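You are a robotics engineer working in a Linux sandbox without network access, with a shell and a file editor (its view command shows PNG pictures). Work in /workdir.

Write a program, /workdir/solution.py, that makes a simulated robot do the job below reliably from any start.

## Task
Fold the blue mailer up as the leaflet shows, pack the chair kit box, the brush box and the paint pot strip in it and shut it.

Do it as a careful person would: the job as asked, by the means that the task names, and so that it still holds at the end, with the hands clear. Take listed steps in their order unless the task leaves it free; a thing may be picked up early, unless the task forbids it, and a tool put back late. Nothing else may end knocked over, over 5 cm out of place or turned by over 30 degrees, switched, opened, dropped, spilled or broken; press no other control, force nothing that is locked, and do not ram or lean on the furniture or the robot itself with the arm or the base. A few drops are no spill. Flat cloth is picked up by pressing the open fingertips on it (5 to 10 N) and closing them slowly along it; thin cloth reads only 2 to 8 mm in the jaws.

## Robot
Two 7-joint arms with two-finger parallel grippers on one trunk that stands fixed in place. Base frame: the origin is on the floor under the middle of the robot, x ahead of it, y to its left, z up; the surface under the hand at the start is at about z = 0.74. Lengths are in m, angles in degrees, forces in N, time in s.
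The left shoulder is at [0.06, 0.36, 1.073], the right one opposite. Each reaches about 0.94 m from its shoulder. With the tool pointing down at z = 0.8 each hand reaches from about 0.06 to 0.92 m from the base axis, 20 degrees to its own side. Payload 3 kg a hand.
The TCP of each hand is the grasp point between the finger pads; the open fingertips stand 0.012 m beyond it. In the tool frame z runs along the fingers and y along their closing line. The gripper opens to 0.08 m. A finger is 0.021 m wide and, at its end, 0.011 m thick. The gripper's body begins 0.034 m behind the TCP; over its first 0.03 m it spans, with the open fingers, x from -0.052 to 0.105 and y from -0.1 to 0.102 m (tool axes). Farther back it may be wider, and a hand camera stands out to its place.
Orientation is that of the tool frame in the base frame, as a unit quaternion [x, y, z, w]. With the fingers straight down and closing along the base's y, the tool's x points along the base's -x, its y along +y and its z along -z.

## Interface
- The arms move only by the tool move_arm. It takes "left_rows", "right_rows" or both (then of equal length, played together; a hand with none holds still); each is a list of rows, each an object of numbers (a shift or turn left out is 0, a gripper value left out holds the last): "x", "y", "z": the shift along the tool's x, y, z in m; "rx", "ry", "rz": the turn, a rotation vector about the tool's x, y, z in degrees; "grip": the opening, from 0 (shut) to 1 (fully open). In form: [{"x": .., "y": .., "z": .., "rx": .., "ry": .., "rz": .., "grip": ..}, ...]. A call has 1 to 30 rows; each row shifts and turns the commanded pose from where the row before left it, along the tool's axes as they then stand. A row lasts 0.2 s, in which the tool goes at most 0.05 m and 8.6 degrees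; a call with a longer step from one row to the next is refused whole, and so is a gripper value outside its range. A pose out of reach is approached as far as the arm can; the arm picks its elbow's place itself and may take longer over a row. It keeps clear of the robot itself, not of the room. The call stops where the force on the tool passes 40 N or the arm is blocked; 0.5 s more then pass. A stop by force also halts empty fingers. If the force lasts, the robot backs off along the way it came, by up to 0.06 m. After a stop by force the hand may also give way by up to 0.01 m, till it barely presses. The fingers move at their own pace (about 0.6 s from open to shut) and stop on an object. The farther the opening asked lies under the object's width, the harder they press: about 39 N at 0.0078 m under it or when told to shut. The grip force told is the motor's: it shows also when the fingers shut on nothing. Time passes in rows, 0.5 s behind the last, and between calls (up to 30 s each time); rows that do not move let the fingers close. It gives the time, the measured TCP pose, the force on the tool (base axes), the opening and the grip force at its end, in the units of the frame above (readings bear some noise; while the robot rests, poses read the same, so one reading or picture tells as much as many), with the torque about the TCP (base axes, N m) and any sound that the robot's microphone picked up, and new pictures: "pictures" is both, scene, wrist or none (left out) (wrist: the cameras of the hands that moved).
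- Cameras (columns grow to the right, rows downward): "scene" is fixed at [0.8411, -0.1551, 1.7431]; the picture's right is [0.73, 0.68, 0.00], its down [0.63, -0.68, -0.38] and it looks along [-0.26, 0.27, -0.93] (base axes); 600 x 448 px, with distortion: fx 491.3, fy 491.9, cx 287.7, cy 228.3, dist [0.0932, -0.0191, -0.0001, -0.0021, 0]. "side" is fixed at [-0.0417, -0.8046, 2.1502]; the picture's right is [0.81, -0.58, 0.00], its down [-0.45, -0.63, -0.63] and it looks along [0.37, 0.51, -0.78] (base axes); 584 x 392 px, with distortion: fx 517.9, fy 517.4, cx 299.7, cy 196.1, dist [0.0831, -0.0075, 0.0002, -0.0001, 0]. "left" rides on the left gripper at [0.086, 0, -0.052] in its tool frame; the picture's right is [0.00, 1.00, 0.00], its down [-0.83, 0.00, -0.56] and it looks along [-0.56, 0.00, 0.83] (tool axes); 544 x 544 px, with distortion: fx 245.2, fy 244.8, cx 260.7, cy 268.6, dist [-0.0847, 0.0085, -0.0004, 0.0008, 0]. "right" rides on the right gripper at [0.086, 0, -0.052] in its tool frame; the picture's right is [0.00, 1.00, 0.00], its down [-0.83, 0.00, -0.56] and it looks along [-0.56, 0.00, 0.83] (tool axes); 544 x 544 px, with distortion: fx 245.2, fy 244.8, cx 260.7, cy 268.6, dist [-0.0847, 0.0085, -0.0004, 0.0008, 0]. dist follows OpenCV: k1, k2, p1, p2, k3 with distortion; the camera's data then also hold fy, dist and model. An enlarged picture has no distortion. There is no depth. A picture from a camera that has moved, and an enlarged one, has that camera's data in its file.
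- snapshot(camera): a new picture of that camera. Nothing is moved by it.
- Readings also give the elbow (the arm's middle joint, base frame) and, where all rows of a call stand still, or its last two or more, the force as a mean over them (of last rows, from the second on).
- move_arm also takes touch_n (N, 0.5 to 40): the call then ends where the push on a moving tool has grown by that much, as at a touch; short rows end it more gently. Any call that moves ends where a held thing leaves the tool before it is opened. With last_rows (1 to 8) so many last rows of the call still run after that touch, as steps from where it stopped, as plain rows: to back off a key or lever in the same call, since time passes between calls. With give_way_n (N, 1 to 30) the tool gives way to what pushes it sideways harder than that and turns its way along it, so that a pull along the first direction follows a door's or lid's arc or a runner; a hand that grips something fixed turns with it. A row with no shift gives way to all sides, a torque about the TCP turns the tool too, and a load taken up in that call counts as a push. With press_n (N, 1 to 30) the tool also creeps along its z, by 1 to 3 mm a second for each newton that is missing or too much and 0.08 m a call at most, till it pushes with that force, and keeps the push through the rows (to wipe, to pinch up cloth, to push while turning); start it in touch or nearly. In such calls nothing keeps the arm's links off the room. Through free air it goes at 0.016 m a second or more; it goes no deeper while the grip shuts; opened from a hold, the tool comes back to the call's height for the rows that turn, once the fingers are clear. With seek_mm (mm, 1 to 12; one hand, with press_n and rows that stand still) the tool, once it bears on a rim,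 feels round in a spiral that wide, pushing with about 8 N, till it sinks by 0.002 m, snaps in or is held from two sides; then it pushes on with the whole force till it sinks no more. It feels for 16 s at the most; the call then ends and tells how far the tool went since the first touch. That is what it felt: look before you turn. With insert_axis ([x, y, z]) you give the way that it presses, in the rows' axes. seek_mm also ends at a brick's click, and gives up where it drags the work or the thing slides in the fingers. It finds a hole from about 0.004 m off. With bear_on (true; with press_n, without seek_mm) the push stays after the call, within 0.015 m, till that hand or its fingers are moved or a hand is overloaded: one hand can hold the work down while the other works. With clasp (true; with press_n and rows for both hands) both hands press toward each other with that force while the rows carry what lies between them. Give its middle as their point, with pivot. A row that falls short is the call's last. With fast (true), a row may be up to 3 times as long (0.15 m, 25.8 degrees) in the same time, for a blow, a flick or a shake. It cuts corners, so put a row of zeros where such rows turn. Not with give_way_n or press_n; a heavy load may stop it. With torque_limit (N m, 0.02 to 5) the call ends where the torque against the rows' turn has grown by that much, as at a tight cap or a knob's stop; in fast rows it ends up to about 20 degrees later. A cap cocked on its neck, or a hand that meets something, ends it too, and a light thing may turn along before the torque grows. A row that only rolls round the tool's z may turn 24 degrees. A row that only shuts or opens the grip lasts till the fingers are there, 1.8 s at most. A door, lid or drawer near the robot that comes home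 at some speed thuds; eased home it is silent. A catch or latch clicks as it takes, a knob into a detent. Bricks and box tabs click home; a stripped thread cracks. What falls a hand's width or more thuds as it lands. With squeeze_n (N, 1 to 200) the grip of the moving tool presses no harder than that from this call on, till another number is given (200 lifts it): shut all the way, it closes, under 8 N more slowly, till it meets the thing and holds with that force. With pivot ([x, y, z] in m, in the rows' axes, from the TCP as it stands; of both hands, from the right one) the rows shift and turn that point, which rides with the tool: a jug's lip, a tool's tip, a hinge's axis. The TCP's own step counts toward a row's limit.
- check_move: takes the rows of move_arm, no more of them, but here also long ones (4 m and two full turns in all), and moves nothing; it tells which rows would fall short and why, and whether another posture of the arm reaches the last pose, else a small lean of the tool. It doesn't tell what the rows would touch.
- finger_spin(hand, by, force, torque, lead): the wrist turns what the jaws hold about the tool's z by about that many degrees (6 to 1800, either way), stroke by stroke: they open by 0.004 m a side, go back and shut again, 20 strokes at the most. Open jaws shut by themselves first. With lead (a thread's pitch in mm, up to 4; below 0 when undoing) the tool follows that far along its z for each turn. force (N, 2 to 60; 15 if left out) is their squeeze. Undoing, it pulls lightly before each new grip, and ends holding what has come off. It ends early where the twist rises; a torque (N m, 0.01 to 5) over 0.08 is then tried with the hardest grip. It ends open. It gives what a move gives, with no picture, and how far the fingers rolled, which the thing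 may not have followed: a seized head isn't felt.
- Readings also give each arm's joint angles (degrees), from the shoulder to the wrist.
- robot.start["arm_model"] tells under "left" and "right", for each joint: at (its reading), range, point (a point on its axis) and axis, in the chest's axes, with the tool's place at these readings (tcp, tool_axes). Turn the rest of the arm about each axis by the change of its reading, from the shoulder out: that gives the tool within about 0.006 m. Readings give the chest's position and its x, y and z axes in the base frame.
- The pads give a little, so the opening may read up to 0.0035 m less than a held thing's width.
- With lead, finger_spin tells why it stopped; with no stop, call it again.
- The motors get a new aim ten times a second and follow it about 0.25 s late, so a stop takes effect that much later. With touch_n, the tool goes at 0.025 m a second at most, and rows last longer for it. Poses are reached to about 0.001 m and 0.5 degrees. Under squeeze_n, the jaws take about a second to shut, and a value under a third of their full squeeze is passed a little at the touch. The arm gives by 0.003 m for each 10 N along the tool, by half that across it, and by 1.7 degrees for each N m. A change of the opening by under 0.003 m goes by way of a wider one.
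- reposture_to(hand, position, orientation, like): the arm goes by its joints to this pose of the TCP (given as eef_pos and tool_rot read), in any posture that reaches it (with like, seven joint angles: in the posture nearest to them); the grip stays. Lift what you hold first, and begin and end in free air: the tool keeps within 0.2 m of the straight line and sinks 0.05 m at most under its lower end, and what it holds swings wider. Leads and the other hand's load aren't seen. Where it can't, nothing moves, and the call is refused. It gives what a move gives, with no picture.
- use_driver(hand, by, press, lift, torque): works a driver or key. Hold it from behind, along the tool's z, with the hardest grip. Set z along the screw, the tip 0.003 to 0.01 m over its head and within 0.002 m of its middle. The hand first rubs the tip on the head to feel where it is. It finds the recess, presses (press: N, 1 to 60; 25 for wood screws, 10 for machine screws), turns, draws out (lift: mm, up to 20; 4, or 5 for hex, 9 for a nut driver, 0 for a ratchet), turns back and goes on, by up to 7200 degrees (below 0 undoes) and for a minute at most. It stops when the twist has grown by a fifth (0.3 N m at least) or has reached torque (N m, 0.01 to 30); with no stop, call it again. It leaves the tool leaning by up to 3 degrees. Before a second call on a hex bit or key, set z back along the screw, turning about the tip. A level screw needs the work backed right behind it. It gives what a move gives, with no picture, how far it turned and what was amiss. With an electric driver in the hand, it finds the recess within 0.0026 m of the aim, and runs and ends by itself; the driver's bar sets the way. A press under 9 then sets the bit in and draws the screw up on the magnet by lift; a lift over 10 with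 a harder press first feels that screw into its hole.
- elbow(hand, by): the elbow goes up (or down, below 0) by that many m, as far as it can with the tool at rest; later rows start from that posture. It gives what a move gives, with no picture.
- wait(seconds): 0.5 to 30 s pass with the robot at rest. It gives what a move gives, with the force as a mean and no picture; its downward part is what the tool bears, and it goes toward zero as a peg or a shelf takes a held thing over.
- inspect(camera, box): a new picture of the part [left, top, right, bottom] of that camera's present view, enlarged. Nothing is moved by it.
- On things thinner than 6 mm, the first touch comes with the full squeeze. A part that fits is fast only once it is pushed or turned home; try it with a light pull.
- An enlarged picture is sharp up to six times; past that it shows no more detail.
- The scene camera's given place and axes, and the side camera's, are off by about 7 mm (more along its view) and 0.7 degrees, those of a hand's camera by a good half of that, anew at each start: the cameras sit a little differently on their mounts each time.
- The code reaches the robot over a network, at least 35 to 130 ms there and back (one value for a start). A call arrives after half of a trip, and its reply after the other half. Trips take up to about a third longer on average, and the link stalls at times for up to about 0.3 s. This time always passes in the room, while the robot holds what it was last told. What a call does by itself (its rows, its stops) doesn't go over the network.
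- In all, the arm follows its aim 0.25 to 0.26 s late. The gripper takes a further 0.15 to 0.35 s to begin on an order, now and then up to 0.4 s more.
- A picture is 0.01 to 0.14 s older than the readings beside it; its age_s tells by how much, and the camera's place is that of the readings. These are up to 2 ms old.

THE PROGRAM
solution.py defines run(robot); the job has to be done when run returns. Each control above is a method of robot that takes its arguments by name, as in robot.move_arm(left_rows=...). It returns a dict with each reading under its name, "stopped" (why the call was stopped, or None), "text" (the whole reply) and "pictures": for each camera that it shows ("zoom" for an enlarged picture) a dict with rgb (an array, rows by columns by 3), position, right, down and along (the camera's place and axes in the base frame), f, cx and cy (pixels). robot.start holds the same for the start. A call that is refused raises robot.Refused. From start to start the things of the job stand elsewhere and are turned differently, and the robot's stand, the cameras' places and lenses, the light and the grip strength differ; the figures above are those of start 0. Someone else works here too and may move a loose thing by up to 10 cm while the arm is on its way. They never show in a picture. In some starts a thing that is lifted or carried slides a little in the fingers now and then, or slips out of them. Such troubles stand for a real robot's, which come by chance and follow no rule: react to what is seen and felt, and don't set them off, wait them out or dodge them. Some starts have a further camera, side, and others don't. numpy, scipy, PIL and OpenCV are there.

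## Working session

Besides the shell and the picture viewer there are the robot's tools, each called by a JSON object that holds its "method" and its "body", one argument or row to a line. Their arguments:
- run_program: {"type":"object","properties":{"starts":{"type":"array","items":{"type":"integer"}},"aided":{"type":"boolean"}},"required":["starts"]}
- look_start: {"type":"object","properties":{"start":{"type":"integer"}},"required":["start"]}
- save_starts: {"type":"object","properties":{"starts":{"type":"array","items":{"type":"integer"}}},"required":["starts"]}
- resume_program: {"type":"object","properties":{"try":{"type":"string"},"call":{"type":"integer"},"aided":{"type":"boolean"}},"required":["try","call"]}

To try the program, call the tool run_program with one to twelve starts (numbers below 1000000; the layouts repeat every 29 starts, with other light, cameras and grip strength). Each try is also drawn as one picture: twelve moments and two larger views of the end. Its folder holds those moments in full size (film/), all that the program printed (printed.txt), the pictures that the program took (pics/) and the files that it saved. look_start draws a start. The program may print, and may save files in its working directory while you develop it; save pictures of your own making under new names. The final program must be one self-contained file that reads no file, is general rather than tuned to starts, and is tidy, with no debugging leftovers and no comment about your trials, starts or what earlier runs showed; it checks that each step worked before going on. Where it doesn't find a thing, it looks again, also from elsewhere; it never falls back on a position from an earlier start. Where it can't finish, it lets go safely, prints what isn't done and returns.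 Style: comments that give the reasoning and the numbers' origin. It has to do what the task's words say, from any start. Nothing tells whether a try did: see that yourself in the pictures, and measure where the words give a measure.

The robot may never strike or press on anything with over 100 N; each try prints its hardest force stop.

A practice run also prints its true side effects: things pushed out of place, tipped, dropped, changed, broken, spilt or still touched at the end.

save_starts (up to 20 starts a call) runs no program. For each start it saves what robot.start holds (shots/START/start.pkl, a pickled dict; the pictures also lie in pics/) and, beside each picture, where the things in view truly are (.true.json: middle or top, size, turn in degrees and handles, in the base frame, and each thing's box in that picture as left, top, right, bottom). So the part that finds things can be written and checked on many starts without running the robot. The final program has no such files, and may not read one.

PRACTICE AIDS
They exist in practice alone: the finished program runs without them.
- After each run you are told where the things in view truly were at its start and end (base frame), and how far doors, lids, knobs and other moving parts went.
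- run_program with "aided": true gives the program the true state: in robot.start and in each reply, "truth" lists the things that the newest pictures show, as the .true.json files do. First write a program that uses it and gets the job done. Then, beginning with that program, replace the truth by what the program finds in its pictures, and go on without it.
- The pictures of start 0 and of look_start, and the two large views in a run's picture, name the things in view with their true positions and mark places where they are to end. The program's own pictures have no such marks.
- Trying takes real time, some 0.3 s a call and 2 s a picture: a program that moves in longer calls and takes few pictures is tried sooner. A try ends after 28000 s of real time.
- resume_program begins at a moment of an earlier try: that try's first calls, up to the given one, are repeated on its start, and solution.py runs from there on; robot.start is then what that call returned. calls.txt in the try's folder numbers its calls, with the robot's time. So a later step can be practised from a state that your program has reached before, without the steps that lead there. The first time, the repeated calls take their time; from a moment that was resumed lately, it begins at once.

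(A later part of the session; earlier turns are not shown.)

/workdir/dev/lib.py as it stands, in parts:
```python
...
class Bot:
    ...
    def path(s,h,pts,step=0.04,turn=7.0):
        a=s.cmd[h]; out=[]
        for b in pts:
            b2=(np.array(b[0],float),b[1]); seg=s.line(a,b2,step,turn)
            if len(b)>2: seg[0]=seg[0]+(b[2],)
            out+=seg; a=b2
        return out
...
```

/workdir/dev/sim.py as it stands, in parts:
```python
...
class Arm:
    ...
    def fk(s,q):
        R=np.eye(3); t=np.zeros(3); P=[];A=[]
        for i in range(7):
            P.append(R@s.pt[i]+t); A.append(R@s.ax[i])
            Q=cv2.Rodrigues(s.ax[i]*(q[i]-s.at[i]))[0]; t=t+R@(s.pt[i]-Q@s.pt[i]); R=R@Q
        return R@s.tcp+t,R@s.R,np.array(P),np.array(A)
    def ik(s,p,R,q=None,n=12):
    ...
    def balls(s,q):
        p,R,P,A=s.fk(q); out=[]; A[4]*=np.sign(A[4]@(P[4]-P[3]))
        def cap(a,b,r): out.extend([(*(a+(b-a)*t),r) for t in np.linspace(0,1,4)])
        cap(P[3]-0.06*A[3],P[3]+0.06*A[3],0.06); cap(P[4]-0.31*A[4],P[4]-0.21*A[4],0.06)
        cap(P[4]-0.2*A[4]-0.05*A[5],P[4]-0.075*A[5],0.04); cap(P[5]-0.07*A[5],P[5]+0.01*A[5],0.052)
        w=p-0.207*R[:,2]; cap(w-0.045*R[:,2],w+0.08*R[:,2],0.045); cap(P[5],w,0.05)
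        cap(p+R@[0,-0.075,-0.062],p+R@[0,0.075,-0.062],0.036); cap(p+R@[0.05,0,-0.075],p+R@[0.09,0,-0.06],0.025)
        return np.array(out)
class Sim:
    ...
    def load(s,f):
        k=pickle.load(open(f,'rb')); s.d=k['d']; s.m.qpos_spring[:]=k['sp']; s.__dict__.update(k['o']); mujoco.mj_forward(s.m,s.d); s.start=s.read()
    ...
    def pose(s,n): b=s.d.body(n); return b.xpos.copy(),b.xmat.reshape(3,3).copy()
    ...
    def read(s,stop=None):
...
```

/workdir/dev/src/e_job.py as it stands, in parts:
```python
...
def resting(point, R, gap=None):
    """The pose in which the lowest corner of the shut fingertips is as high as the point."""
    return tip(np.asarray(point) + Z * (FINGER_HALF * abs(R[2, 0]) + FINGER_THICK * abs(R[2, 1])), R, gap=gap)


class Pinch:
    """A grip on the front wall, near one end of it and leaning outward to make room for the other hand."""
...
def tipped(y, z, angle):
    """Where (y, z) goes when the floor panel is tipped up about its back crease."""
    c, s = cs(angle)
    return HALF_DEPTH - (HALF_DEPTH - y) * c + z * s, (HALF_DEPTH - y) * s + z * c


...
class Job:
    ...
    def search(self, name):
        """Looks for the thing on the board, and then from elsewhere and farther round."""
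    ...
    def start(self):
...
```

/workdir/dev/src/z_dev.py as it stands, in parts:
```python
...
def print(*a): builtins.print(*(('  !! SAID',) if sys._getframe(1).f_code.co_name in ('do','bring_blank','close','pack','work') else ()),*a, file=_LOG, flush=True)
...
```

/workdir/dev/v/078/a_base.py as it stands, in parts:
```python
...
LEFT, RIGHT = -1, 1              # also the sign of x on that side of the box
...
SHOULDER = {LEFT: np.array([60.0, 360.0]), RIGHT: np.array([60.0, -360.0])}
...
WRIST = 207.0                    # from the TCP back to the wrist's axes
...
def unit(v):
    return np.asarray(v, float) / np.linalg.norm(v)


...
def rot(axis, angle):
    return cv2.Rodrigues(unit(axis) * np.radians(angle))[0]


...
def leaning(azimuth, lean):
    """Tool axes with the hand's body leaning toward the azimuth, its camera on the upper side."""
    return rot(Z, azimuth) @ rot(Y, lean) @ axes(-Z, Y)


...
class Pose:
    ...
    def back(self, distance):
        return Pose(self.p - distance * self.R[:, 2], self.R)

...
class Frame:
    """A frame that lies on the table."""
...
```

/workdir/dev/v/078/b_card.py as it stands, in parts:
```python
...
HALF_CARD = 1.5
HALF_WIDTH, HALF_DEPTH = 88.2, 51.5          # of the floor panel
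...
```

```bash
cd /workdir; sed -n 1,200p dev/sim.py | cut -c1-220 | grep -n -E "class |def " ; grep -n -A45 "^class Arm" dev/sim.py | cut -c1-240
```

```text
5:def rect(x0,x1,y0,y1): return [(x0,y0),(x1,y0),(x1,y1),(x0,y1)]
6:def mir(P,sx=1,sy=1): return [(x*sx,y*sy) for x,y in P]
22:def V(a): return ' '.join(f'{v:.6g}' for v in np.ravel(a))
23:def boxv(x0,x1,y0,y1,z0,z1): return np.array([(x,y,z) for x in(x0,x1) for y in(y0,y1) for z in(z0,z1)],float)
24:def cylv(r,z0,z1,n=14): return np.array([(r*np.cos(a),r*np.sin(a),z) for a in np.arange(n)*2*np.pi/n for z in(z0,z1)])
25:class Arm:
26:    def __init__(s,m):
29:    def fk(s,q):
35:    def ik(s,p,R,q=None,n=12):
44:    def balls(s,q):
46:        def cap(a,b,r): out.extend([(*(a+(b-a)*t),r) for t in np.linspace(0,1,4)])
52:class Sim:
53:    class Refused(Exception): pass
54:    def __init__(s,edge=0.452,c=(0.458,0.1),yaw=-90,start=25,mu=0.4,kc=0.145,weak=0.85,board=(0.6,-0.33,0),items=False,exc=1):
56:        def geom(name,v,extra=''):
60:        def panel(n,org):
111:    def save(s,f): pickle.dump(dict(d=copy.copy(s.d),sp=s.m.qpos_spring.copy(),o={k:getattr(s,k) for k in('cmd','grip','bear','sq','arm','e')}),open(f,'wb'))
112:    def load(s,f):
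114:    def preset(s,c,yaw,**A):
122:    def pose(s,n): b=s.d.body(n); return b.xpos.copy(),b.xmat.reshape(3,3).copy()
123:    def force(s,h):
125:    def tick(s,tgt):
134:    def watch(s):
142:    def run(s,T,to=None,press=None):
155:    def reach(s):
166:    def move_arm(s,left_rows=None,right_rows=None,touch_n=None,press_n=None,bear_on=False,insert_axis=(0,0,1),squeeze_n=None,pictures=None,fast=False):
189:    def snapshot(s,camera=None): return s.read()
190:    def wait(s,seconds): s.run(min(seconds,1)); return s.read()
191:    def read(s,stop=None):
196:        def thing(n,k):
200:    def report(s):
25:class Arm:
26-    def __init__(s,m):
27-        s.at=np.radians(m['at']); s.rng=np.radians(m['range']); s.pt=np.array(m['point'])+[0,0,1.073]; s.ax=np.array(m['axis']); s.ax/=np.linalg.norm(s.ax,axis=1)[:,None]
28-        s.tcp=np.array(m['tcp'])+[0,0,1.073]; s.R=Rot.from_matrix(np.array(m['tool_axes']).T).as_matrix(); s.q=s.at.copy()
29-    def fk(s,q):
30-        R=np.eye(3); t=np.zeros(3); P=[];A=[]
31-        for i in range(7):
32-            P.append(R@s.pt[i]+t); A.append(R@s.ax[i])
33-            Q=cv2.Rodrigues(s.ax[i]*(q[i]-s.at[i]))[0]; t=t+R@(s.pt[i]-Q@s.pt[i]); R=R@Q
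34-        return R@s.tcp+t,R@s.R,np.array(P),np.array(A)
35-    def ik(s,p,R,q=None,n=12):
36-        q=(s.q if q is None else q).copy(); mid=s.rng.mean(1); half=(s.rng[:,1]-s.rng[:,0])/2
37-        for k in range(n):
38-            p1,R1,P,A=s.fk(q); e=np.r_[p-p1,0.3*cv2.Rodrigues(R@R1.T)[0].ravel()]
39-            J=np.vstack([np.cross(A,p1-P).T,0.3*A.T]); Ji=J.T@np.linalg.inv(J@J.T+1e-4*np.eye(6))
40-            u=(q-mid)/half; g=-0.3*u**7-0.02*np.array([q[0],0,q[2],0,q[4],0,0])
41-            dq=Ji@e+(k<n-3)*(np.eye(7)-np.linalg.pinv(J)@J)@g
42-            q=np.clip(q+dq*min(1,0.3/np.abs(dq).max()),s.rng[:,0],s.rng[:,1])
43-        p1,R1,_,_=s.fk(q); return q,np.linalg.norm(p1-p)+0.2*np.linalg.norm(cv2.Rodrigues(R@R1.T)[0])
44-    def balls(s,q):
45-        p,R,P,A=s.fk(q); out=[]; A[4]*=np.sign(A[4]@(P[4]-P[3]))
46-        def cap(a,b,r): out.extend([(*(a+(b-a)*t),r) for t in np.linspace(0,1,4)])
47-        cap(P[3]-0.06*A[3],P[3]+0.06*A[3],0.06); cap(P[4]-0.31*A[4],P[4]-0.21*A[4],0.06)
48-        cap(P[4]-0.2*A[4]-0.05*A[5],P[4]-0.075*A[5],0.04); cap(P[5]-0.07*A[5],P[5]+0.01*A[5],0.052)
49-        w=p-0.207*R[:,2]; cap(w-0.045*R[:,2],w+0.08*R[:,2],0.045); cap(P[5],w,0.05)
50-        cap(p+R@[0,-0.075,-0.062],p+R@[0,0.075,-0.062],0.036); cap(p+R@[0.05,0,-0.075],p+R@[0.09,0,-0.06],0.025)
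51-        return np.array(out)
52-class Sim:
53-    class Refused(Exception): pass
54-    def __init__(s,edge=0.452,c=(0.458,0.1),yaw=-90,start=25,mu=0.4,kc=0.145,weak=0.85,board=(0.6,-0.33,0),items=False,exc=1):
55-        s.meshes={}; s.shape={}; s.edge=edge; s.kc=kc; s.weak=weak; s.My={}; s.e=np.full(len(PAN),20.)
56-        def geom(name,v,extra=''):
57-            v=np.array(v,float)/1000; lo,hi=v.min(0),v.max(0); s.shape[name]=v
58-            if len(v)==8 and (np.isclose(v,lo)|np.isclose(v,hi)).all(): s.shape[name]=v-(lo+hi)/2; return f'<geom name="{name}" type="box" pos="{V((lo+hi)/2)}" size="{V((hi-lo)/2)}" {extra}/>'
59-            s.meshes[name]=v; return f'<geom name="{name}" type="mesh" mesh="{name}" {extra}/>'
60-        def panel(n,org):
61-            if n=='base': h=(0,0); poly=rect(-88.2,88.2,-51.5,51.5); x=f'<body name="base" pos="{c[0]} {c[1]} 0.7415" euler="0 0 {yaw}"><freejoint/>'
62-            else:
63-                _,h,d,L,poly=PAN[n]; k=kc*L/170/0.35*(s.weak if 'wall top' in n else s.weak*1.05 if 'inner' in n else 1); s.My[n]=k*0.35
64-                x=f'<body name="{n}" pos="{V((np.r_[h,0]-np.r_[org,0])/1000)}"><joint name="{n}" axis="{d[1]} {-d[0]} 0" stiffness="{k}" damping="{k*0.01}" frictionloss="{k*0.35*0.1}" solimpfriction="0.999 0.9999 0.001" solreffriction="0
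65-            if n=='base':
66-                x+=geom(n,boxv(-79.3,79.3,-51.5,51.5,-1.5,1.5),'density="270"')
67-                for k,g in enumerate((-1,1)):
68-                    x+=geom(f'base{k}',boxv(*sorted((83.8*g,88.2*g)),-51.5,51.5,-1.5,1.5),'density="270"')
69-                    for j,e in enumerate((-1,1)): x+=geom(f'base{k}{j}',boxv(*sorted((79.3*g,83.8*g)),*sorted((11*e,51.5*e)),-1.5,1.5),'density="270"')
70-            else: x+=geom(n,[(a-h[0],b-h[1],z) for a,b in poly for z in(-1.5,1.5)],'density="270"')
```

```bash
cd /workdir; ls shots | tr '\n' ' '; ls runs | grep -E "^07[5-9]" | tr '\n' ' '; echo; for d in runs/07[5679]_*; do echo -n "$(basename $d) "; grep -E "LOOK .*look_round" $d/log.txt | tail -1 | sed 's/.*|//' | tr '\n' ' '; grep -E "^#[0-9]+ pin L\[-6[0-9.]*,20" $d/log.txt | tail -1 | sed 's/.*q/q/'; done
```

```text
0 1 10 11 12 13 14 15 16 17 18 19 2 20 21 22 23 24 25 26 27 28 3 4 5 6 7 8 9 075_start35 075_start37 075_start40 075_start53 075_start54 075_start56 076_start29 076_start30 076_start31 076_start32 076_start33 076_start34 076_start36 076_start38 076_start39 076_start41 076_start42 076_start85 077_start32 077_start42 077_start43 077_start44 077_start45 077_start46 077_start47 077_start48 077_start49 077_start50 077_start51 077_start52 078_start55 078_start57 078_start58 078_start59 078_start60 078_start61 078_start62 078_start63 078_start64 078_start66 078_start67 078_start80 079_start57 079_start59 079_start64 
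075_start35  485 310 -91.0 q[-5,52,-3,87,30,66,33]
075_start37  434 130 -91.0 q[2,45,9,102,30,50,44]
075_start40  579 226 -91.0 q[6,60,-9,71,37,71,39]
075_start53  478 130 -90.0 q[-6,51,16,93,21,52,51]
075_start54  536 131 -91.0 q[16,62,-13,70,44,70,43]
075_start56  632 135 -91.0 q[12,61,-8,71,40,68,44]
076_start29  486 130 -91.0 q[18,53,-12,87,45,64,39]
076_start30  432 164 -89.0 q[-2,44,8,104,30,51,42]
076_start31  480 131 -90.0 q[5,50,4,90,32,56,45]
076_start32  531 130 -89.0 q[0,59,10,76,24,61,52]
076_start33  484 130 -91.0 q[11,51,-4,88,38,60,42]
076_start34  531 131 -90.0 q[0,59,9,75,24,62,52]
076_start36  477 131 -89.0 q[-2,50,11,92,26,54,48]
076_start38  583 232 -91.0 q[0,60,-2,72,31,70,42]
076_start39  476 244 -89.0 q[-4,49,2,93,30,59,38]
076_start41  524 130 -89.0 q[-5,58,16,79,19,58,54]
076_start42  480 130 -89.0 q[-3,50,12,92,25,53,50]
076_start85  626 135 -91.0 q[14,61,-11,71,42,69,44]
077_start32  529 130 -89.0 q[0,58,10,76,24,60,52]
077_start42  480 130 -89.0 q[-3,51,12,92,25,54,49]
077_start43  530 191 -90.0 q[3,58,-2,76,33,66,43]
077_start44  531 129 -90.0 q[5,59,3,75,30,63,49]
077_start45  484 130 -91.0 q[12,52,-5,88,39,60,42]
077_start46  436 190 -91.0 q[14,45,-12,101,44,59,32]
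077_start47  525 202 -89.0 q[-7,57,11,79,21,62,48]
077_start48  485 130 -91.0 q[13,52,-6,87,40,61,41]
077_start49  524 130 -92.0 q[15,60,-10,73,42,68,43]
077_start50  431 126 -89.0 q[-5,45,15,104,26,47,48]
077_start51  485 130 -92.0 q[15,52,-8,87,42,62,40]
077_start52  483 131 -90.0 q[5,50,4,90,32,57,45]
079_start57  531 200 -90.0 q[-4,58,7,76,24,65,47]
079_start59  424 166 -89.0 q[-12,44,19,108,22,47,47]
079_start64  530 301 -91.0 q[0,52,-8,86,34,68,31]
```

```bash
cd /workdir; cat > tmp/gap1.py <<'E'
import sys,re,pickle,glob,numpy as np
sys.path.insert(0,'dev'); 
import sim
src='\n'.join(open(f'dev/src/{f}.py').read() for f in 'a_base b_card c_vision c_eyes d_plan e_job'.split()); exec(src)
np.set_printoptions(precision=0,suppress=True,linewidth=200)
st=pickle.load(open('shots/6/start.pkl','rb')); M=st['arm_model']
AL,AR=sim.Arm(M['left']),sim.Arm(M['right'])
def gap(qL,qR):
    a,b=AL.balls(qL),AR.balls(qR); d=np.linalg.norm(a[:,None,:3]-b[None,:,:3],axis=2)-a[:,None,3]-b[None,:,3]
    i,j=np.unravel_index(d.argmin(),d.shape); return 1000*d.min(),i//4,j//4
pinch=Pinch(RIGHT,x=62.0,height=57.5,lean=0.0)
def page(angle,pinch=pinch,end=56): return pinch.pose(end+angle/21,*tipped(-HALF_DEPTH-0.5,HALF_CARD,angle))
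def turn(F,qL,qR,pg=page):
    out=[]
    for a in np.arange(0,129,8):
        P=F.pose(pg(a)); qR,e=AR.ik(P.p/1000,P.R,qR); out.append((*gap(qL,qR),a))
    return min(out),out
if __name__=='__main__':
  for d in sorted(glob.glob('runs/07[5679]_*')):
    L=open(d+'/log.txt').read().split('\n')
    iL=[i for i,l in enumerate(L) if re.match(r'#\d+ pin L\[-6[0-9.]*,20',l)]
    iL=[i for i in iL if i<iL[0]+8][-1]
    qL=np.radians(eval(L[iL].split(' q')[1]))
    iR=[i for i in range(iL) if 'raise_walls R' in L[i]][-1]; qR=np.radians(eval(L[iR].split(' q')[1]))
    p,R,_,_=AR.fk(qR); loc=np.array(eval(re.search(r'R(\[.*?\])',L[iR]).group(1)))
    F=Frame(*(1000*p-rot(Z,-90)@loc)[:2],-90)
    m,out=turn(F,qL,qR)
    print(d[5:],np.array([F.x,F.y]),np.degrees(qL),np.degrees(qR),np.array(m),np.array([o[0] for o in out[6:]]))
E
python3 tmp/gap1.py
```

```text
075_start35 [483. 313.] [-5. 52. -3. 87. 30. 66. 33.] [ 55.  47.  12.  95. -67.  43.  26.] [15.  0.  4. 88.] [51. 39. 28. 21. 16. 15. 18. 24. 32. 43. 55.]
075_start37 [435. 125.] [  2.  45.   9. 102.  30.  50.  44.] [ 22.  32.  37. 132. -94.  45.  48.] [ 73.   3.   6. 128.] [171. 159. 148. 136. 125. 113. 103.  93.  85.  78.  73.]
075_start40 [533. 232.] [ 6. 60. -9. 71. 37. 71. 39.] [ 58.  40.  -2. 107. -66.  30.  26.] [18.  0.  4. 72.] [28. 22. 18. 18. 20. 26. 33. 43. 53. 65. 68.]
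075_start53 [477. 130.] [-6. 51. 16. 93. 21. 52. 51.] [ 40.  29.  14. 128. -91.  32.  44.] [ 87.   3.   6. 128.] [173. 163. 152. 142. 131. 121. 112. 103.  96.  91.  87.]
075_start54 [534. 136.] [ 16.  62. -13.  70.  44.  70.  43.] [ 36.  33.  14. 121. -89.  32.  38.] [60.  0.  4. 64.] [63. 60. 60. 61. 65. 70. 77. 83. 79. 73. 68.]
075_start56 [529. 138.] [12. 61. -8. 71. 40. 68. 44.] [ 60.  32. -11. 122. -78.  21.  36.] [73.  0.  4. 64.] [78. 75. 73. 73. 75. 80. 86. 93. 91. 84. 78.]
076_start29 [488. 130.] [ 18.  53. -12.  87.  45.  64.  39.] [ 26.  32.  28. 127. -93.  39.  43.] [ 71.   3.   6. 128.] [88. 81. 76. 73. 73. 75. 79. 86. 84. 76. 71.]
076_start30 [430. 168.] [ -2.  44.   8. 104.  30.  51.  42.] [ 36.  31.  26. 127. -89.  40.  45.] [ 82.   3.   6. 128.] [164. 155. 146. 139. 135. 123. 113. 103.  94.  87.  82.]
076_start31 [480. 131.] [ 5. 50.  4. 90. 32. 56. 45.] [ 22.  34.  33. 127. -94.  42.  43.] [ 78.   3.   6. 128.] [140. 133. 127. 124. 122. 117. 106.  97.  89.  83.  78.]
076_start32 [535. 133.] [ 0. 59. 10. 76. 24. 61. 52.] [ 36.  32.  13. 122. -91.  30.  38.] [ 75.   3.   6. 128.] [131. 127. 125. 124. 119. 109.  99.  91.  84.  79.  75.]
076_start33 [480. 125.] [11. 51. -4. 88. 38. 60. 42.] [ 31.  31.  23. 128. -93.  37.  44.] [ 88.   3.   6. 128.] [123. 115. 110. 106. 105. 105. 108. 109. 100.  93.  88.]
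076_start34 [531. 136.] [ 0. 59.  9. 75. 24. 62. 52.] [ 31.  33.  19. 122. -93.  33.  39.] [ 83.   3.   6. 128.] [129. 125. 122. 121. 123. 117. 108.  99.  92.  86.  83.]
076_start36 [474. 133.] [-2. 50. 11. 92. 26. 54. 48.] [ 38.  29.  17. 128. -92.  34.  44.] [ 89.   3.   6. 128.] [166. 158. 152. 148. 137. 126. 116. 107.  99.  93.  89.]
076_start38 [536. 231.] [ 0. 60. -2. 72. 31. 70. 42.] [ 65.  41. -10. 107. -60.  27.  24.] [41.  0.  4. 72.] [50. 45. 41. 41. 42. 47. 53. 62. 71. 82. 79.]
076_start39 [473. 248.] [-4. 49.  2. 93. 30. 59. 38.] [ 48.  39.  15. 110. -77.  38.  33.] [65.  0.  4. 88.] [96. 85. 76. 70. 66. 65. 67. 72. 79. 84. 78.]
076_start41 [529. 128.] [-5. 58. 16. 79. 19. 58. 54.] [ 50.  31.  -2. 123. -86.  23.  38.] [ 87.   3.   6. 128.] [158. 153. 147. 136. 126. 117. 108. 100.  94.  89.  87.]
076_start42 [471. 134.] [-3. 50. 12. 92. 25. 53. 50.] [ 29.  31.  26. 128. -94.  37.  43.] [ 92.   3.   6. 128.] [170. 162. 156. 151. 140. 129. 119. 110. 103.  97.  92.]
076_start85 [530. 137.] [ 14.  61. -11.  71.  42.  69.  44.] [ 40.  33.  10. 121. -87.  30.  38.] [68.  0.  4. 64.] [73. 69. 68. 69. 71. 76. 82. 90. 90. 83. 78.]
077_start32 [528. 126.] [ 0. 58. 10. 76. 24. 60. 52.] [ 36.  32.  13. 123. -91.  30.  39.] [ 85.   7.   6. 128.] [139. 134. 132. 131. 129. 119. 109. 101.  94.  89.  85.]
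077_start42 [472. 134.] [-3. 51. 12. 92. 25. 54. 49.] [ 29.  31.  26. 128. -94.  37.  43.] [ 89.   3.   6. 128.] [167. 160. 154. 149. 138. 127. 117. 108. 100.  94.  89.]
077_start43 [532. 194.] [ 3. 58. -2. 76. 33. 66. 43.] [ 37.  38.  18. 113. -84.  36.  34.] [64.  0.  4. 72.] [74. 68. 65. 64. 66. 70. 76. 83. 91. 84. 80.]
077_start44 [533. 136.] [ 5. 59.  3. 75. 30. 63. 49.] [ 34.  32.  16. 122. -91.  32.  38.] [ 71.   3.   6. 128.] [109. 105. 102. 102. 104. 107.  98.  89.  81.  75.  71.]
077_start45 [487. 129.] [12. 52. -5. 88. 39. 60. 42.] [ 34.  30.  20. 127. -90.  36.  44.] [ 77.   3.   6. 128.] [112. 104.  99.  96.  95.  97. 100.  97.  89.  82.  77.]
077_start46 [435. 187.] [ 14.  45. -12. 101.  44.  59.  32.] [ 37.  35.  27. 122. -85.  44.  43.] [67.  0.  4. 88.] [103.  92.  82.  74.  69.  67.  67.  70.  76.  84.  84.]
077_start47 [532. 194.] [-7. 57. 11. 79. 21. 62. 48.] [ 47.  37.   7. 113. -79.  31.  31.] [ 85.   3.   6. 128.] [114. 109. 106. 104. 105. 108. 108. 100.  93.  88.  85.]
077_start48 [483. 133.] [13. 52. -6. 87. 40. 61. 41.] [ 27.  32.  28. 127. -93.  40.  44.] [ 76.   3.   6. 128.] [106.  99.  93.  90.  89.  90.  93.  97.  88.  81.  76.]
077_start49 [518. 141.] [ 15.  60. -10.  73.  42.  68.  43.] [ 29.  34.  23. 122. -91.  36.  39.] [58.  0.  4. 72.] [66. 61. 59. 58. 60. 65. 71. 78. 76. 69. 63.]
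077_start50 [431. 125.] [ -5.  45.  15. 104.  26.  47.  48.] [ 22.  31.  37. 133. -95.  44.  48.] [ 89.   3.   6. 128.] [180. 169. 158. 147. 136. 126. 116. 107. 100.  94.  89.]
077_start51 [489. 127.] [15. 52. -8. 87. 42. 62. 40.] [ 31.  31.  23. 127. -92.  38.  44.] [ 74.   3.   6. 128.] [103.  96.  91.  88.  88.  89.  93.  94.  86.  79.  74.]
077_start52 [479. 137.] [ 5. 50.  4. 90. 32. 57. 45.] [ 24.  33.  31. 127. -95.  40.  43.] [ 74.   3.   6. 128.] [136. 129. 123. 119. 117. 114. 103.  94.  85.  79.  74.]
079_start57 [536. 199.] [-4. 58.  7. 76. 24. 65. 47.] [ 40.  38.  15. 112. -82.  35.  32.] [ 81.   3.   6. 128.] [95. 90. 87. 86. 87. 91. 96. 98. 90. 85. 81.]
079_start59 [431. 166.] [-12.  44.  19. 108.  22.  47.  47.] [ 40.  30.  22. 127. -87.  39.  45.] [ 75.   3.   6. 128.] [164. 153. 142. 131. 121. 110. 101.  92.  85.  79.  75.]
079_start64 [479. 306.] [ 0. 52. -8. 86. 34. 68. 31.] [ 55.  47.  12.  96. -67.  43.  27.] [ 4.  0.  4. 88.] [44. 31. 20. 11.  5.  4.  6. 12. 21. 32. 45.]
```

```bash
cd /workdir; cat > tmp/gap2.py <<'E'
exec(open('tmp/gap1.py').read().split("if __name__")[0])
print(np.degrees(AL.rng).T)
from scipy.optimize import least_squares
def near(A,P,like):
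    like=np.radians(like)
    def f(q):
        p,R,_,_=A.fk(q); return np.r_[100*(p-P.p/1000),30*cv2.Rodrigues(P.R@R.T)[0].ravel(),0.05*(q-like)]
    return least_squares(f,like,bounds=(A.rng[:,0],A.rng[:,1])).x
R=leaning(150,32)
for (x,y,qR) in ((479,306,[55,47,12,96,-67,43,27]),(533,232,[58,40,-2,107,-66,30,26]),(533,330,[58,40,-2,107,-66,30,26]),(430,330,[55,47,12,96,-67,43,27]),(534,136,[36,33,14,121,-89,32,38]),(430,130,[22,32,37,132,-94,45,48])):
    F=Frame(x,y,-90)
    for like in ([0,52,-8,86,34,68,31],[-15,52,15,86,20,60,45],[-25,52,30,86,10,55,55],[-35,55,45,86,0,55,65]):
        q=near(AL,F.pose(resting((-62,200,110),R)),like)
        for z in (70,40,0):
            P=F.pose(resting((-62,200,z),R)); q,e=AL.ik(P.p/1000,P.R,q,n=3)
        m,_=turn(F,q,np.radians(qR)); el=1000*AL.fk(q)[2][3]
        u=unit(P.back(WRIST).p[:2]-SHOULDER[LEFT])
        print(x,y,like[:3],np.degrees(q),np.array(m),el,round((el[:2]-SHOULDER[LEFT])@(-u[1],u[0])))
E
python3 tmp/gap2.py
```

```text
[[-164.  -99. -164.    6. -164.  -33. -209.]
 [ 164.   99.  164.  174.  164.  179.  119.]]
479 306 [0, 52, -8] [  2.  52. -12.  88.  38.  68.  30.] [ 0.  0.  4. 88.] [ 359.  366. 1205.] -41
479 306 [-15, 52, 15] [-18.  52.  13.  90.  17.  61.  41.] [65.  0.  4. 88.] [ 348.  435. 1207.] 28
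479 306 [-25, 52, 30] [-27.  54.  23.  90.   7.  60.  46.] [ 81.   3.   6. 128.] [ 342.  466. 1199.] 60
479 306 [-35, 55, 45] [-37.  59.  36.  90.  -8.  60.  55.] [ 85.   3.   6. 128.] [ 332.  507. 1180.] 102
533 232 [0, 52, -8] [ 2. 59. -5. 73. 33. 70. 41.] [35.  0.  4. 72.] [ 374.  357. 1164.] -18
533 232 [-15, 52, 15] [-12.  60.  15.  74.  15.  65.  49.] [ 82.   3.   6. 128.] [ 371.  406. 1161.] 31
533 232 [-25, 52, 30] [-21.  63.  27.  75.   2.  64.  55.] [ 86.   3.   6. 128.] [ 368.  436. 1151.] 62
533 232 [-35, 55, 45] [-27.  67.  37.  74.  -9.  65.  61.] [ 90.   7.   6. 128.] [ 364.  461. 1137.] 87
533 330 [0, 52, -8] [-5. 62. -7. 68. 32. 75. 36.] [-24.   0.   4.  72.] [ 375.  397. 1151.] -20
533 330 [-15, 52, 15] [-18.  62.  12.  69.  14.  71.  43.] [23.  0.  4. 72.] [ 367.  439. 1150.] 23
533 330 [-25, 52, 30] [-25.  64.  23.  70.   3.  70.  48.] [50.  0.  4. 72.] [ 361.  464. 1143.] 49
533 330 [-35, 55, 45] [-32.  68.  35.  70.  -9.  70.  54.] [80.  0.  4. 72.] [ 354.  491. 1130.] 76
430 330 [0, 52, -8] [ -1.  45. -11. 100.  36.  63.  26.] [24.  0.  4. 96.] [ 341.  378. 1238.] -41
430 330 [-15, 52, 15] [-20.  45.  11. 102.  19.  57.  36.] [73.  0.  4. 96.] [ 329.  443. 1239.] 25
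430 330 [-25, 52, 30] [-32.  48.  24. 102.   7.  55.  43.] [ 80.   3.   6. 128.] [ 319.  481. 1231.] 65
430 330 [-35, 55, 45] [-44.  53.  37. 102.  -8.  55.  52.] [ 84.   3.   6. 128.] [ 305.  528. 1210.] 113
534 136 [0, 52, -8] [ 7. 60. -0. 72. 33. 66. 48.] [ 81.   3.   6. 128.] [ 373.  324. 1160.] -9
534 136 [-15, 52, 15] [-6. 62. 18. 73. 14. 62. 56.] [ 86.   3.   6. 128.] [ 376.  370. 1155.] 36
534 136 [-25, 52, 30] [-15.  65.  30.  74.   1.  61.  62.] [ 90.   7.   6. 128.] [ 376.  400. 1143.] 66
534 136 [-35, 55, 45] [-21.  69.  40.  74. -11.  61.  68.] [ 90.   7.   6. 128.] [ 375.  425. 1127.] 91
430 130 [0, 52, -8] [ 11.  44.  -2. 103.  40.  53.  39.] [ 79.   3.   6. 128.] [ 334.  310. 1243.] -20
430 130 [-15, 52, 15] [ -8.  46.  18. 104.  22.  47.  49.] [ 82.   3.   6. 128.] [ 341.  372. 1238.] 42
430 130 [-25, 52, 30] [-20.  50.  31. 105.   8.  45.  58.] [ 88.   3.   6. 128.] [ 344.  417. 1224.] 87
430 130 [-35, 55, 45] [-32.  57.  44. 105. -12.  45.  70.] [ 90.   7.   6. 128.] [ 343.  470. 1194.] 140
```

```bash
cd /workdir; ls runs | tail -12 | tr '\n' ' '; for d in runs/08[012]*; do echo "== $d"; cut -c1-150 $d/log.txt | head -60; done
```

```text
078_start63 078_start64 078_start66 078_start67 078_start80 079_start57 079_start59 079_start64 080_start59 081_start57 082_start57 083_start59 == runs/080_start59
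#198 look L[-139.5,-21.0,297.2] F[1,1,0] g80.0 q[-44,-23,50,141,41,52,-83]
#199 look L[-140.2,-21.3,297.0] F[0,0,1] g80.0 q[-3,-15,10,143,24,45,-71]
LOOK 198 fit_box: BW=82 FW=90 LBE=78 LFE=86 L=-52 RBE=89 RFE=90 RIW=97 ROW=90 RWT=83 | 545 131 -90.0
FIT 0s 544 130 -89.4 err [-0.7 -0.7  0.6] FW=87(90) BW=82(82) L=-53(-52) TF=51
#201  L[-203.0,-3.8,81.4] F[0,0,-1] g56.2 q[-9,23,0,132,61,54,-58]
SEE start BW=82 FW=90 LFE=86 LIW=3 LOW=46 LWT=39 | 545 131 -90.0
#205  L[-186.5,-3.9,81.3] F[0,0,0] g56.2 q[-8,22,1,133,62,52,-58]
SEE [198.5  54.   45.   56. ] FW=90 LBE=78 LFE=86 LIW=3 LOW=46 LWT=39 | 545 131 -90.0
#209  L[-170.7,-4.1,83.3] F[0,0,1] g56.2 q[-7,22,2,133,64,51,-57]
SEE [182.  56.  45.  56.] FW=90 LBE=79 LFE=86 LIW=3 LOW=47 LWT=43 | 545 131 -90.0
#213  L[-157.8,-3.5,90.0] F[-1,0,-1] g56.2 q[-6,21,3,134,64,50,-56]
SEE [168.5  61.5  45.   56. ] FW=90 LBE=81 LFE=86 LIW=3 LOW=54 LWT=43 | 545 131 -90.0
#217  L[-143.5,-4.1,94.7] F[1,1,0] g56.2 q[-5,20,4,134,65,50,-55]
SEE [155.  67.  45.  56.] FW=90 LBE=83 LFE=87 LIW=3 LOW=60 LWT=44 | 545 131 -90.0
#221  L[-129.4,-3.7,96.5] F[1,0,-1] g56.2 q[-4,20,5,134,66,49,-54]
SEE [140.  68.  45.  56.] FW=90 LBE=84 LFE=88 LIW=4 LOW=66 LWT=46 | 545 131 -90.0
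#225  L[-114.1,-4.2,96.9] F[-1,0,0] g55.8 q[-3,20,6,134,67,48,-54]
SEE [125.  69.  45.  56.] FW=90 LBE=86 LFE=88 LIW=4 LOW=73 LWT=47 | 545 131 -90.0
#229  L[-101.0,-4.4,94.6] F[1,1,0] g56.1 q[-2,20,7,134,68,47,-54]
SEE [112.5  66.   45.   55.5] FW=90 LBE=87 LFE=88 LIW=6 LOW=76 LWT=50 | 545 131 -90.0
#233  L[-88.6,-4.6,91.0] F[0,0,1] g69.3 q[-1,21,8,134,70,45,-54]
SEE [100.  63.  45.  55.] FW=90 LBE=88 LFE=89 LIW=6 LOW=82 LWT=53 | 545 131 -90.0
#237  L[-83.5,-3.6,85.5] F[-1,0,0] g54.5 q[-1,22,8,133,71,45,-54]
SEE [95.  57.5 45.  54.5] FW=90 LBE=89 LFE=89 LIW=6 LOW=86 LWT=53 | 545 131 -90.0
#241  L[-79.8,-3.6,79.6] F[-1,1,0] g54.6 q[-1,23,8,133,71,44,-55]
SEE [90. 52. 45. 54.] FW=90 LBE=90 LFE=90 LIW=7 LOW=90 LWT=55 | 545 131 -90.0
#245 let_go R[57.3,-57.6,56.5] F[1,1,3] g2.8 q[34,35,16,119,77,8,-123]
#246 let_go R[57.4,-57.7,56.4] F[0,0,0] g31.9 q[34,35,16,119,77,8,-123]
#247 let_go R[140.4,-22.2,295.3] F[0,-1,-2] g31.9 q[44,2,-8,127,13,37,-37]
#248  L[-78.1,-3.1,78.6] F[0,0,1] g51.8 q[2,22,8,133,69,40,-51]
SEE [90. 52. 40. 52.] BW=82 FW=83 LBE=88 LFE=88 LIW=11 LOW=84 LWT=64 | 545 125 -89.0
#252  L[-76.5,-3.9,76.6] F[0,0,2] g49.8 q[4,22,8,134,65,35,-46]
SEE [90. 52. 35. 50.] BW=82 FW=83 LBE=88 LFE=88 LIW=13 LOW=82 LWT=71 | 544 124 -89.0
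#256  L[-75.7,-4.2,74.0] F[0,-1,1] g46.8 q[7,21,7,135,61,31,-41]
SEE [90. 51. 30. 47.] BW=82 FW=83 LBE=88 LFE=88 LIW=15 LOW=81 LWT=78 | 544 123 -89.0
#260  L[-75.0,-3.9,70.3] F[-1,-1,2] g44.4 q[11,21,5,135,55,28,-35]
SEE [90. 50. 25. 44.] BW=82 FW=83 LBE=87 LFE=88 LIW=17 LOW=80 LWT=85 | 544 122 -89.0
#264  L[-74.0,-3.3,67.7] F[0,-2,4] g42.1 q[14,22,3,135,49,25,-28]
SEE [90.  47.5 20.  41. ] BW=82 FW=83 LBE=89 LFE=88 LIW=36 LOW=82 LWT=75 | 545 124 -89.0
#268  L[-75.2,-2.9,62.9] F[1,0,4] g37.9 q[19,22,-1,135,42,23,-20]
SEE [90. 45. 15. 38.] BW=82 FW=83 LBE=89 LFE=88 LIW=60 LOW=84 LWT=64 | 545 126 -89.0
#272  L[-73.9,-3.2,55.6] F[0,0,1] g37.2 q[25,24,-6,135,33,21,-10]
SEE [90.2 40.5  9.5 37. ] BW=82 FW=83 LBE=89 LFE=89 LIW=59 LOW=87 LWT=74 | 544 129 -89.0
#276  L[-74.3,-4.3,48.9] F[0,-1,1] g36.0 q[32,25,-12,135,25,20,-2]
SEE [90.5 36.   4.  36. ] BW=82 FW=83 LBE=89 LFE=89 LIW=59 LOW=88 LWT=83 | 544 131 -89.0
#280  L[-74.1,-4.9,45.0] F[0,-1,2] g34.4 q[34,26,-14,135,23,21,1]
SEE [90.8 32.5  2.  34.5] BW=82 FW=83 LBE=89 LFE=89 LIW=59 LOW=88 LWT=87 | 543 130 -89.0
#284  L[-74.5,-3.9,40.5] F[0,0,0] g33.2 q[36,27,-16,134,20,21,4]
SEE [91. 29.  0. 33.] BW=82 FW=83 LBE=90 LFE=89 LIW=63 LOW=89 LWT=87 | 544 131 -89.0
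END BW=82 FW=83 LBE=90 LFE=89 LIW=63 LOW=89 LWT=87 L=-51 RFE=89 RIW=97 | 544 131 -89.0
== runs/081_start57
SEE start BW=89 FW=63 LFE=10 L=-18 RBE=84 TF=72 | 514 165 -92.0
{'name': 'blue mailer', 'centre': [0.514, 0.165, 0.742], 'size': [0.176, 0.103, 0.003], 'yaw': -92.0, 'tilt': 0, 'foot_top_z': [0.74, 0.743]}
L [-69.5  52.2 188.9] [-0.   0.4  0.9]
#5 roll_side R[89.5,-4.2,90.1] F[0,0,1] g55.5 q[16,34,28,118,85,18,-42]
#6 roll_side R[80.3,-4.3,79.3] F[0,1,2] g54.1 q[16,37,30,116,86,17,-43]
SEE  BW=89 FW=62 RBE=90 RFE=90 RIW=10 ROW=90 RWT=52 | 515 166 -92.0
#9 roll_side R[75.4,-4.8,41.9] F[0,-1,1] g33.0 q[62,42,-17,106,20,36,35]
SEE  BW=90 FW=62 RBE=89 RFE=89 RIW=72 ROW=88 RWT=80 | 517 165 -92.0
#12 roll_side R[75.1,-4.8,36.8] F[1,0,2] g32.8 q[62,42,-17,106,20,35,35]
SEE  BW=90 FW=62 RBE=89 RFE=90 RIW=74 ROW=89 RWT=80 | 517 165 -92.0
#15 roll_side R[74.2,-4.5,34.5] F[2,-4,15] g32.9 q[62,42,-17,106,20,35,35]
SEE  BW=90 FW=62 RBE=89 RFE=91 RIW=73 ROW=89 RWT=81 | 517 165 -92.0
#18 roll_side R[77.8,-4.8,36.5] F[-1,0,3] g27.3 q[62,42,-17,107,20,34,34]
SEE  BW=91 FW=62 RBE=89 RFE=89 RIW=82 ROW=89 RWT=80 | 517 166 -92.0
#21 roll_side R[82.4,-5.2,37.0] F[1,0,3] g20.8 q[61,41,-17,108,20,34,34]
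SEE  BW=91 FW=62 RBE=90 RFE=90 RIW=102 ROW=90 RWT=72 | 517 165 -92.0
#24 roll_side R[83.1,-5.3,37.4] F[-1,0,3] g14.9 q[61,41,-17,107,20,34,34]
SEE  BW=91 FW=62 RBE=89 RFE=89 RIW=101 ROW=90 RWT=72 | 517 165 -92.0
#27 roll_side R[85.4,-5.1,38.0] F[-3,1,3] g10.8 q[61,41,-17,108,20,34,33]
SEE  BW=90 FW=62 RBE=90 RFE=89 RIW=108 ROW=90 RWT=70 | 517 164 -92.0
#30 roll_side R[86.0,-5.0,38.0] F[-3,0,2] g8.8 q[61,41,-17,108,20,34,34]
SEE  BW=91 FW=62 RBE=90 RFE=90 RIW=110 ROW=90 RWT=70 | 517 164 -92.0
#33 roll_side R[86.0,-5.0,38.0] F[-3,0,2] g8.8 q[61,41,-17,108,20,34,34]
SEE  BW=91 FW=62 RBE=90 RFE=90 RIW=110 ROW=90 RWT=70 | 517 164 -92.0
#36 roll_side R[86.0,-5.0,38.0] F[-1,0,6] g8.8 q[61,41,-17,108,20,34,34]
SEE  BW=91 FW=62 RBE=90 RFE=90 RIW=110 ROW=90 RWT=70 | 517 164 -92.0
#39 roll_side R[85.9,-4.9,38.0] F[1,-3,16] g8.8 q[61,41,-17,108,20,34,34]
SEE  BW=91 FW=62 RBE=90 RFE=90 RIW=110 ROW=90 RWT=70 | 517 164 -92.0
#42 roll_side R[85.4,-3.3,34.4] F[2,-5,23] g9.3 q[61,42,-16,107,20,34,33]
SEE  BW=91 FW=62 RBE=90 RFE=89 RIW=103 ROW=90 RWT=77 | 519 165 -92.0
#45 roll_side R[85.5,-3.4,37.2] F[0,-1,2] g28.3 q[61,41,-16,108,20,34,34]
SEE  BW=91 FW=62 RBE=90 RFE=89 RIW=106 ROW=90 RWT=74 | 518 165 -92.0
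#48 roll_side R[85.1,-3.4,36.3] F[1,-2,7] g28.3 q[61,41,-16,108,20,34,33]
SEE  BW=91 FW=62 RBE=90 RFE=90 RIW=106 ROW=90 RWT=74 | 518 165 -92.0
#51 roll_side R[83.7,-2.7,34.2] F[6,-7,28] g28.3 q[60,42,-16,107,20,33,34]
SEE  BW=91 FW=62 RBE=90 RFE=90 RIW=102 ROW=90 RWT=77 | 519 165 -92.0
#54 roll_side R[115.8,-4.2,181.4] F[-1,1,0] g28.3 q[64,22,-22,114,11,47,38]
SEE  BW=91 RBE=90 RFE=89 RIW=107 ROW=90 RWT=72 | 521 163 -90.0
END BW=91 L=-20 RBE=90 RFE=89 RIW=107 ROW=90 RWT=72 TF=71 | 521 163 -90.0
== runs/082_start57
#79 look L[-141.4,-20.7,294.7] F[0,0,0] g79.8 q[-10,-21,9,148,25,48,-80]
LOOK 79 fit_box: BW=61 FW=78 L=-43 | 513 189 -90.0
FIT 0s 514 190 -89.9 err [1.  1.  0.1] FW=79(78) BW=61(61) L=-43(-43) TF=44
#81  L[-238.5,-18.5,229.4] F[0,0,0] g79.8 q[-21,-5,4,141,30,56,-36]
#82 pin L[-147.3,-9.5,54.6] F[0,0,0] g0.0 q[-17,21,13,140,54,35,36]
#83 pin L[-145.3,-12.2,23.5] F[0,0,1] g0.0 q[-17,26,14,139,57,32,32]
#84 pin L[-145.1,-11.4,18.4] F[1,-2,7] g0.0 q[-17,27,14,138,57,31,32]
#85 pin L[-145.1,-11.4,18.0] F[2,-5,26] g0.0 q[-17,27,14,138,57,31,32]
#86 pin L[-145.1,-11.4,18.0] F[1,-4,26] g0.0 q[-17,27,14,138,57,31,32]
#87 pin L[-145.1,-11.5,18.0] F[3,-1,25] g0.0 q[-17,27,14,138,58,31,31]
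#88 let_go R[61.9,-79.2,55.4] F[-3,0,0] g2.7 q[40,36,13,115,-69,29,22]
#89 let_go R[62.7,-79.7,54.4] F[0,0,0] g32.4 q[40,36,14,115,-68,29,21]
#90 let_go R[142.4,-21.4,296.2] F[0,0,0] g32.5 q[9,4,33,125,7,36,-26]
#91  R[42.2,-127.0,41.3] F[-1,-1,0] g0.1 q[39,36,16,121,-9,15,60]
#92  R[44.6,-23.3,51.6] F[-3,-3,3] g0.1 q[32,42,17,107,-7,24,50]
#93  R[44.5,-21.6,49.3] F[-3,-3,6] g0.1 q[32,43,17,106,-8,24,50]
#94  R[44.7,-18.8,46.4] F[-2,-2,12] g0.1 q[32,43,17,106,-8,24,50]
#95  R[44.5,-16.1,42.6] F[2,-7,19] g0.1 q[32,44,16,105,-8,23,50]
SEE (54, (8, 16, 24)) FW=148 LFE=-24 RFE=-24 | 515 190 -89.0
#99  R[47.9,-86.9,57.0] F[1,1,0] g0.1 q[34,37,18,117,-7,20,54]
SEE rest FW=83 LFE=-8 RFE=-8 | 516 190 -89.0
#103  R[44.8,-23.2,49.6] F[0,-1,2] g0.1 q[32,43,17,106,-6,24,49]
#104  R[44.8,-21.0,47.0] F[0,1,7] g0.1 q[32,43,17,106,-7,24,49]
#105  R[44.5,-18.1,42.7] F[5,-3,14] g0.1 q[32,44,16,105,-7,24,49]
#106  R[44.4,-15.9,39.5] F[7,-7,25] g0.1 q[32,44,16,105,-7,23,49]
#107  R[44.5,-14.2,36.8] F[10,-9,30] g0.1 q[32,45,16,105,-7,23,49]
SEE (54, (8, 18, 28, 28)) FW=154 LFE=-46 RFE=-47 | 516 190 -89.0
#111  R[48.2,-86.3,61.5] F[0,0,0] g0.1 q[34,36,18,117,-6,20,53]
SEE rest FW=89 LFE=-20 RFE=-20 | 516 190 -89.0
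#115  R[43.0,-21.8,53.4] F[-1,-1,1] g0.1 q[32,42,17,106,-6,25,49]
#116  R[43.6,-18.4,47.1] F[0,0,3] g0.1 q[33,43,16,105,-6,24,49]
#117  R[43.4,-14.6,41.3] F[4,-3,15] g0.1 q[33,44,16,104,-6,24,49]
#118  R[43.3,-12.7,37.5] F[5,-6,22] g0.1 q[33,45,16,104,-6,24,49]
#119  R[43.2,-12.0,36.5] F[5,-9,25] g0.1 q[34,45,15,103,-7,25,49]
SEE (58, (8, 18, 28, 28)) FW=155 LFE=-53 RFE=-51 | 516 190 -89.0
#123  R[47.7,-86.7,58.6] F[0,0,0] g0.1 q[35,36,18,117,-5,19,52]
SEE rest FW=91 LFE=-24 RFE=-24 | 516 190 -89.0
#127  R[44.0,-18.7,51.2] F[0,0,3] g0.1 q[32,43,16,106,-5,25,48]
#128  R[44.0,-16.9,45.4] F[0,-1,4] g0.1 q[32,43,16,105,-5,24,48]
#129  R[43.9,-13.8,40.7] F[4,-6,14] g0.1 q[33,44,16,104,-5,24,48]
#130  R[42.4,-10.5,40.1] F[-6,0,10] g2.8 q[33,44,15,104,-6,24,48]
  !! stopped in row 5 (right hand): the force on the tool passed its limit at 40 N (the readings are from after the stop); the commanded pose is now t
FAIL Trouble('stopped in row 5 (right hand): the force on the tool passed its limit at 40 N (the readings are from after the stop); the commanded pose
END BW=59 FW=152 LFE=-45 RFE=-45 | 519 190 -88.0
```

```bash
cd /workdir; grep -n -E "roll_side|let_go|LOOK|!!|FIT" runs/079_start59/log.txt | awk -F: '$1>215' | cut -c1-200 | head -70
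```

```text
216:LOOK 16 fit_box: LIW=55 LWT=40 L=-51 RBE=89 RFE=89 RIW=92 ROW=90 RWT=87 TF=47 | 544 107 -93.0
217:FIT 25s 543 107 -92.6 err [-1.   0.4  0.4] FW=88 BW=84 L=-52(-51) TF=51(47) LOW=49 LWT=60(40) LIW=30(55)
228:#221 roll_side L[-95.2,-2.3,95.3] F[-10,-2,14] g55.4 q[30,22,-25,133,76,55,-56]
229:#222 roll_side L[-90.0,-1.1,88.9] F[-18,-5,28] g53.3 q[31,23,-24,132,77,54,-56]
230:#223 let_go R[62.0,-58.7,58.0] F[11,-2,6] g2.9 q[34,34,15,119,80,8,-124]
231:#224 let_go R[57.7,-59.3,56.0] F[0,0,0] g31.5 q[34,35,15,119,79,8,-124]
232:#225 let_go R[141.2,-20.7,295.3] F[-1,0,-1] g31.5 q[45,1,-9,127,13,38,-36]
233:#226 roll_side L[-75.9,-1.7,45.6] F[-1,0,12] g32.5 q[59,32,-36,132,44,28,-13]
234:#227 roll_side L[-75.6,-1.6,46.5] F[-1,1,6] g32.8 q[59,32,-36,132,44,28,-13]
235:#228 roll_side L[-75.7,-1.3,45.3] F[-2,0,14] g32.4 q[59,32,-36,132,44,27,-13]
236:#229 roll_side L[-77.2,-5.2,48.2] F[0,-1,1] g26.9 q[60,32,-38,133,42,28,-12]
237:#230 roll_side L[-79.8,-4.3,48.5] F[1,-1,1] g20.8 q[60,32,-37,133,43,27,-13]
238:#231 roll_side L[-82.6,-3.8,48.8] F[0,-1,1] g15.3 q[59,31,-37,133,43,28,-13]
239:#232 roll_side L[-84.8,-4.5,49.8] F[0,-1,1] g10.0 q[59,31,-37,133,43,27,-13]
240:#233 roll_side L[-84.7,-4.5,49.9] F[0,0,1] g2.3 q[59,31,-37,133,42,27,-13]
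241:#234 roll_side L[-84.8,-4.4,49.4] F[0,-1,1] g3.0 q[59,31,-37,133,43,27,-13]
242:#235 roll_side L[-84.8,-4.3,42.1] F[-1,-2,8] g3.0 q[58,32,-36,133,44,27,-14]
243:#236 roll_side L[-84.8,-4.1,41.6] F[-1,-4,14] g3.0 q[58,32,-36,133,44,26,-14]
244:#237 roll_side L[-85.1,-3.8,40.8] F[-2,-9,28] g3.0 q[57,32,-35,133,44,26,-14]
245:#238 roll_side L[-85.2,-3.7,42.1] F[-1,-1,1] g27.8 q[58,32,-35,133,44,26,-14]
246:#239 roll_side L[-85.2,-3.3,41.7] F[0,-2,5] g27.8 q[57,32,-35,133,44,27,-14]
247:#240 roll_side L[-83.4,-3.1,33.1] F[0,-4,20] g27.8 q[56,34,-34,132,45,26,-15]
248:#241 roll_side L[-117.4,-4.7,180.3] F[1,1,0] g27.8 q[64,7,-51,138,9,38,7]
251:LOOK 17 fit_box: FW=90 LIW=38 L=-50 RBE=89 RFE=89 RIW=93 ROW=90 RWT=86 TF=47 | 538 59 -90.0
252:  !! FIT 25s 544 60 -90.3 err [ 6.   1.2 -0.3] FW=88(90) BW=88 L=-58(-50) TF=52(47) LOW=11 LWT=54 LIW=16(38)
263:#256 roll_side L[-89.7,-5.9,91.1] F[0,0,0] g55.1 q[50,29,-46,133,84,65,-58]
264:#257 roll_side L[-79.5,-6.2,79.7] F[-1,1,0] g53.7 q[51,32,-45,132,86,66,-59]
265:#258 let_go R[59.0,-58.3,58.1] F[-1,1,4] g2.7 q[39,34,10,119,81,11,-124]
266:#259 let_go R[59.2,-58.3,58.1] F[0,-1,-1] g31.8 q[39,34,10,119,81,11,-124]
267:#260 let_go R[143.1,-20.8,292.6] F[0,0,0] g31.8 q[49,2,-13,127,13,37,-37]
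268:#261 roll_side L[-75.1,-4.2,41.5] F[0,-1,2] g32.8 q[65,35,-41,132,50,30,-17]
269:#262 roll_side L[-75.2,-4.2,36.7] F[1,-1,2] g32.8 q[64,36,-40,131,50,29,-17]
270:#263 roll_side L[-74.6,-2.5,31.5] F[0,1,15] g32.8 q[63,37,-39,130,51,30,-18]
271:#264 roll_side L[-77.3,-6.3,34.6] F[0,1,1] g26.9 q[64,36,-40,132,51,29,-17]
272:#265 roll_side L[-80.5,-4.1,36.6] F[0,0,1] g21.0 q[64,36,-40,132,50,29,-17]
273:#266 roll_side L[-81.7,-4.2,35.9] F[2,0,4] g15.9 q[63,36,-40,132,50,29,-18]
274:#267 roll_side L[-85.3,-4.5,35.4] F[0,-1,0] g10.4 q[62,36,-40,132,51,29,-18]
275:#268 roll_side L[-84.8,-3.8,35.7] F[-1,0,0] g2.4 q[62,36,-40,132,50,29,-18]
276:#269 roll_side L[-84.8,-3.7,35.3] F[0,0,3] g2.9 q[62,36,-40,131,50,29,-18]
277:#270 roll_side L[-84.8,-3.6,35.2] F[0,-1,6] g2.9 q[62,36,-40,131,50,30,-18]
278:#271 roll_side L[-84.8,-3.1,31.7] F[0,0,8] g2.8 q[62,36,-39,131,51,29,-19]
279:#272 roll_side L[-84.5,-1.6,29.6] F[0,0,28] g2.9 q[61,37,-39,131,51,29,-19]
280:#273 roll_side L[-84.7,-1.8,30.5] F[0,0,0] g27.8 q[61,36,-39,131,50,30,-18]
281:#274 roll_side L[-84.6,-1.0,30.3] F[0,-1,5] g27.8 q[61,37,-39,131,50,29,-18]
282:#275 roll_side L[-84.6,-0.5,29.0] F[-1,-4,27] g28.0 q[61,37,-38,131,51,28,-19]
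283:#276 roll_side L[-115.0,-6.1,179.4] F[0,0,0] g27.8 q[63,6,-49,139,8,37,8]
286:LOOK 18 fit_box: LBE=76 LFE=84 LIW=38 L=-49 RFE=90 RIW=94 ROW=90 RWT=86 TF=47 | 545 135 -89.0
287:FIT 4s 544 136 -88.8 err [-0.9  0.6  0.2] FW=88 BW=82 L=-49(-49) TF=51(47) LOW=18 LWT=55 LIW=29(38)
290:  !! SAID Stopped, as three tries to lock the left wall have failed.  Not done: the left ears and side wall; the lid's wings; packing the three things; shutting the lid.
```

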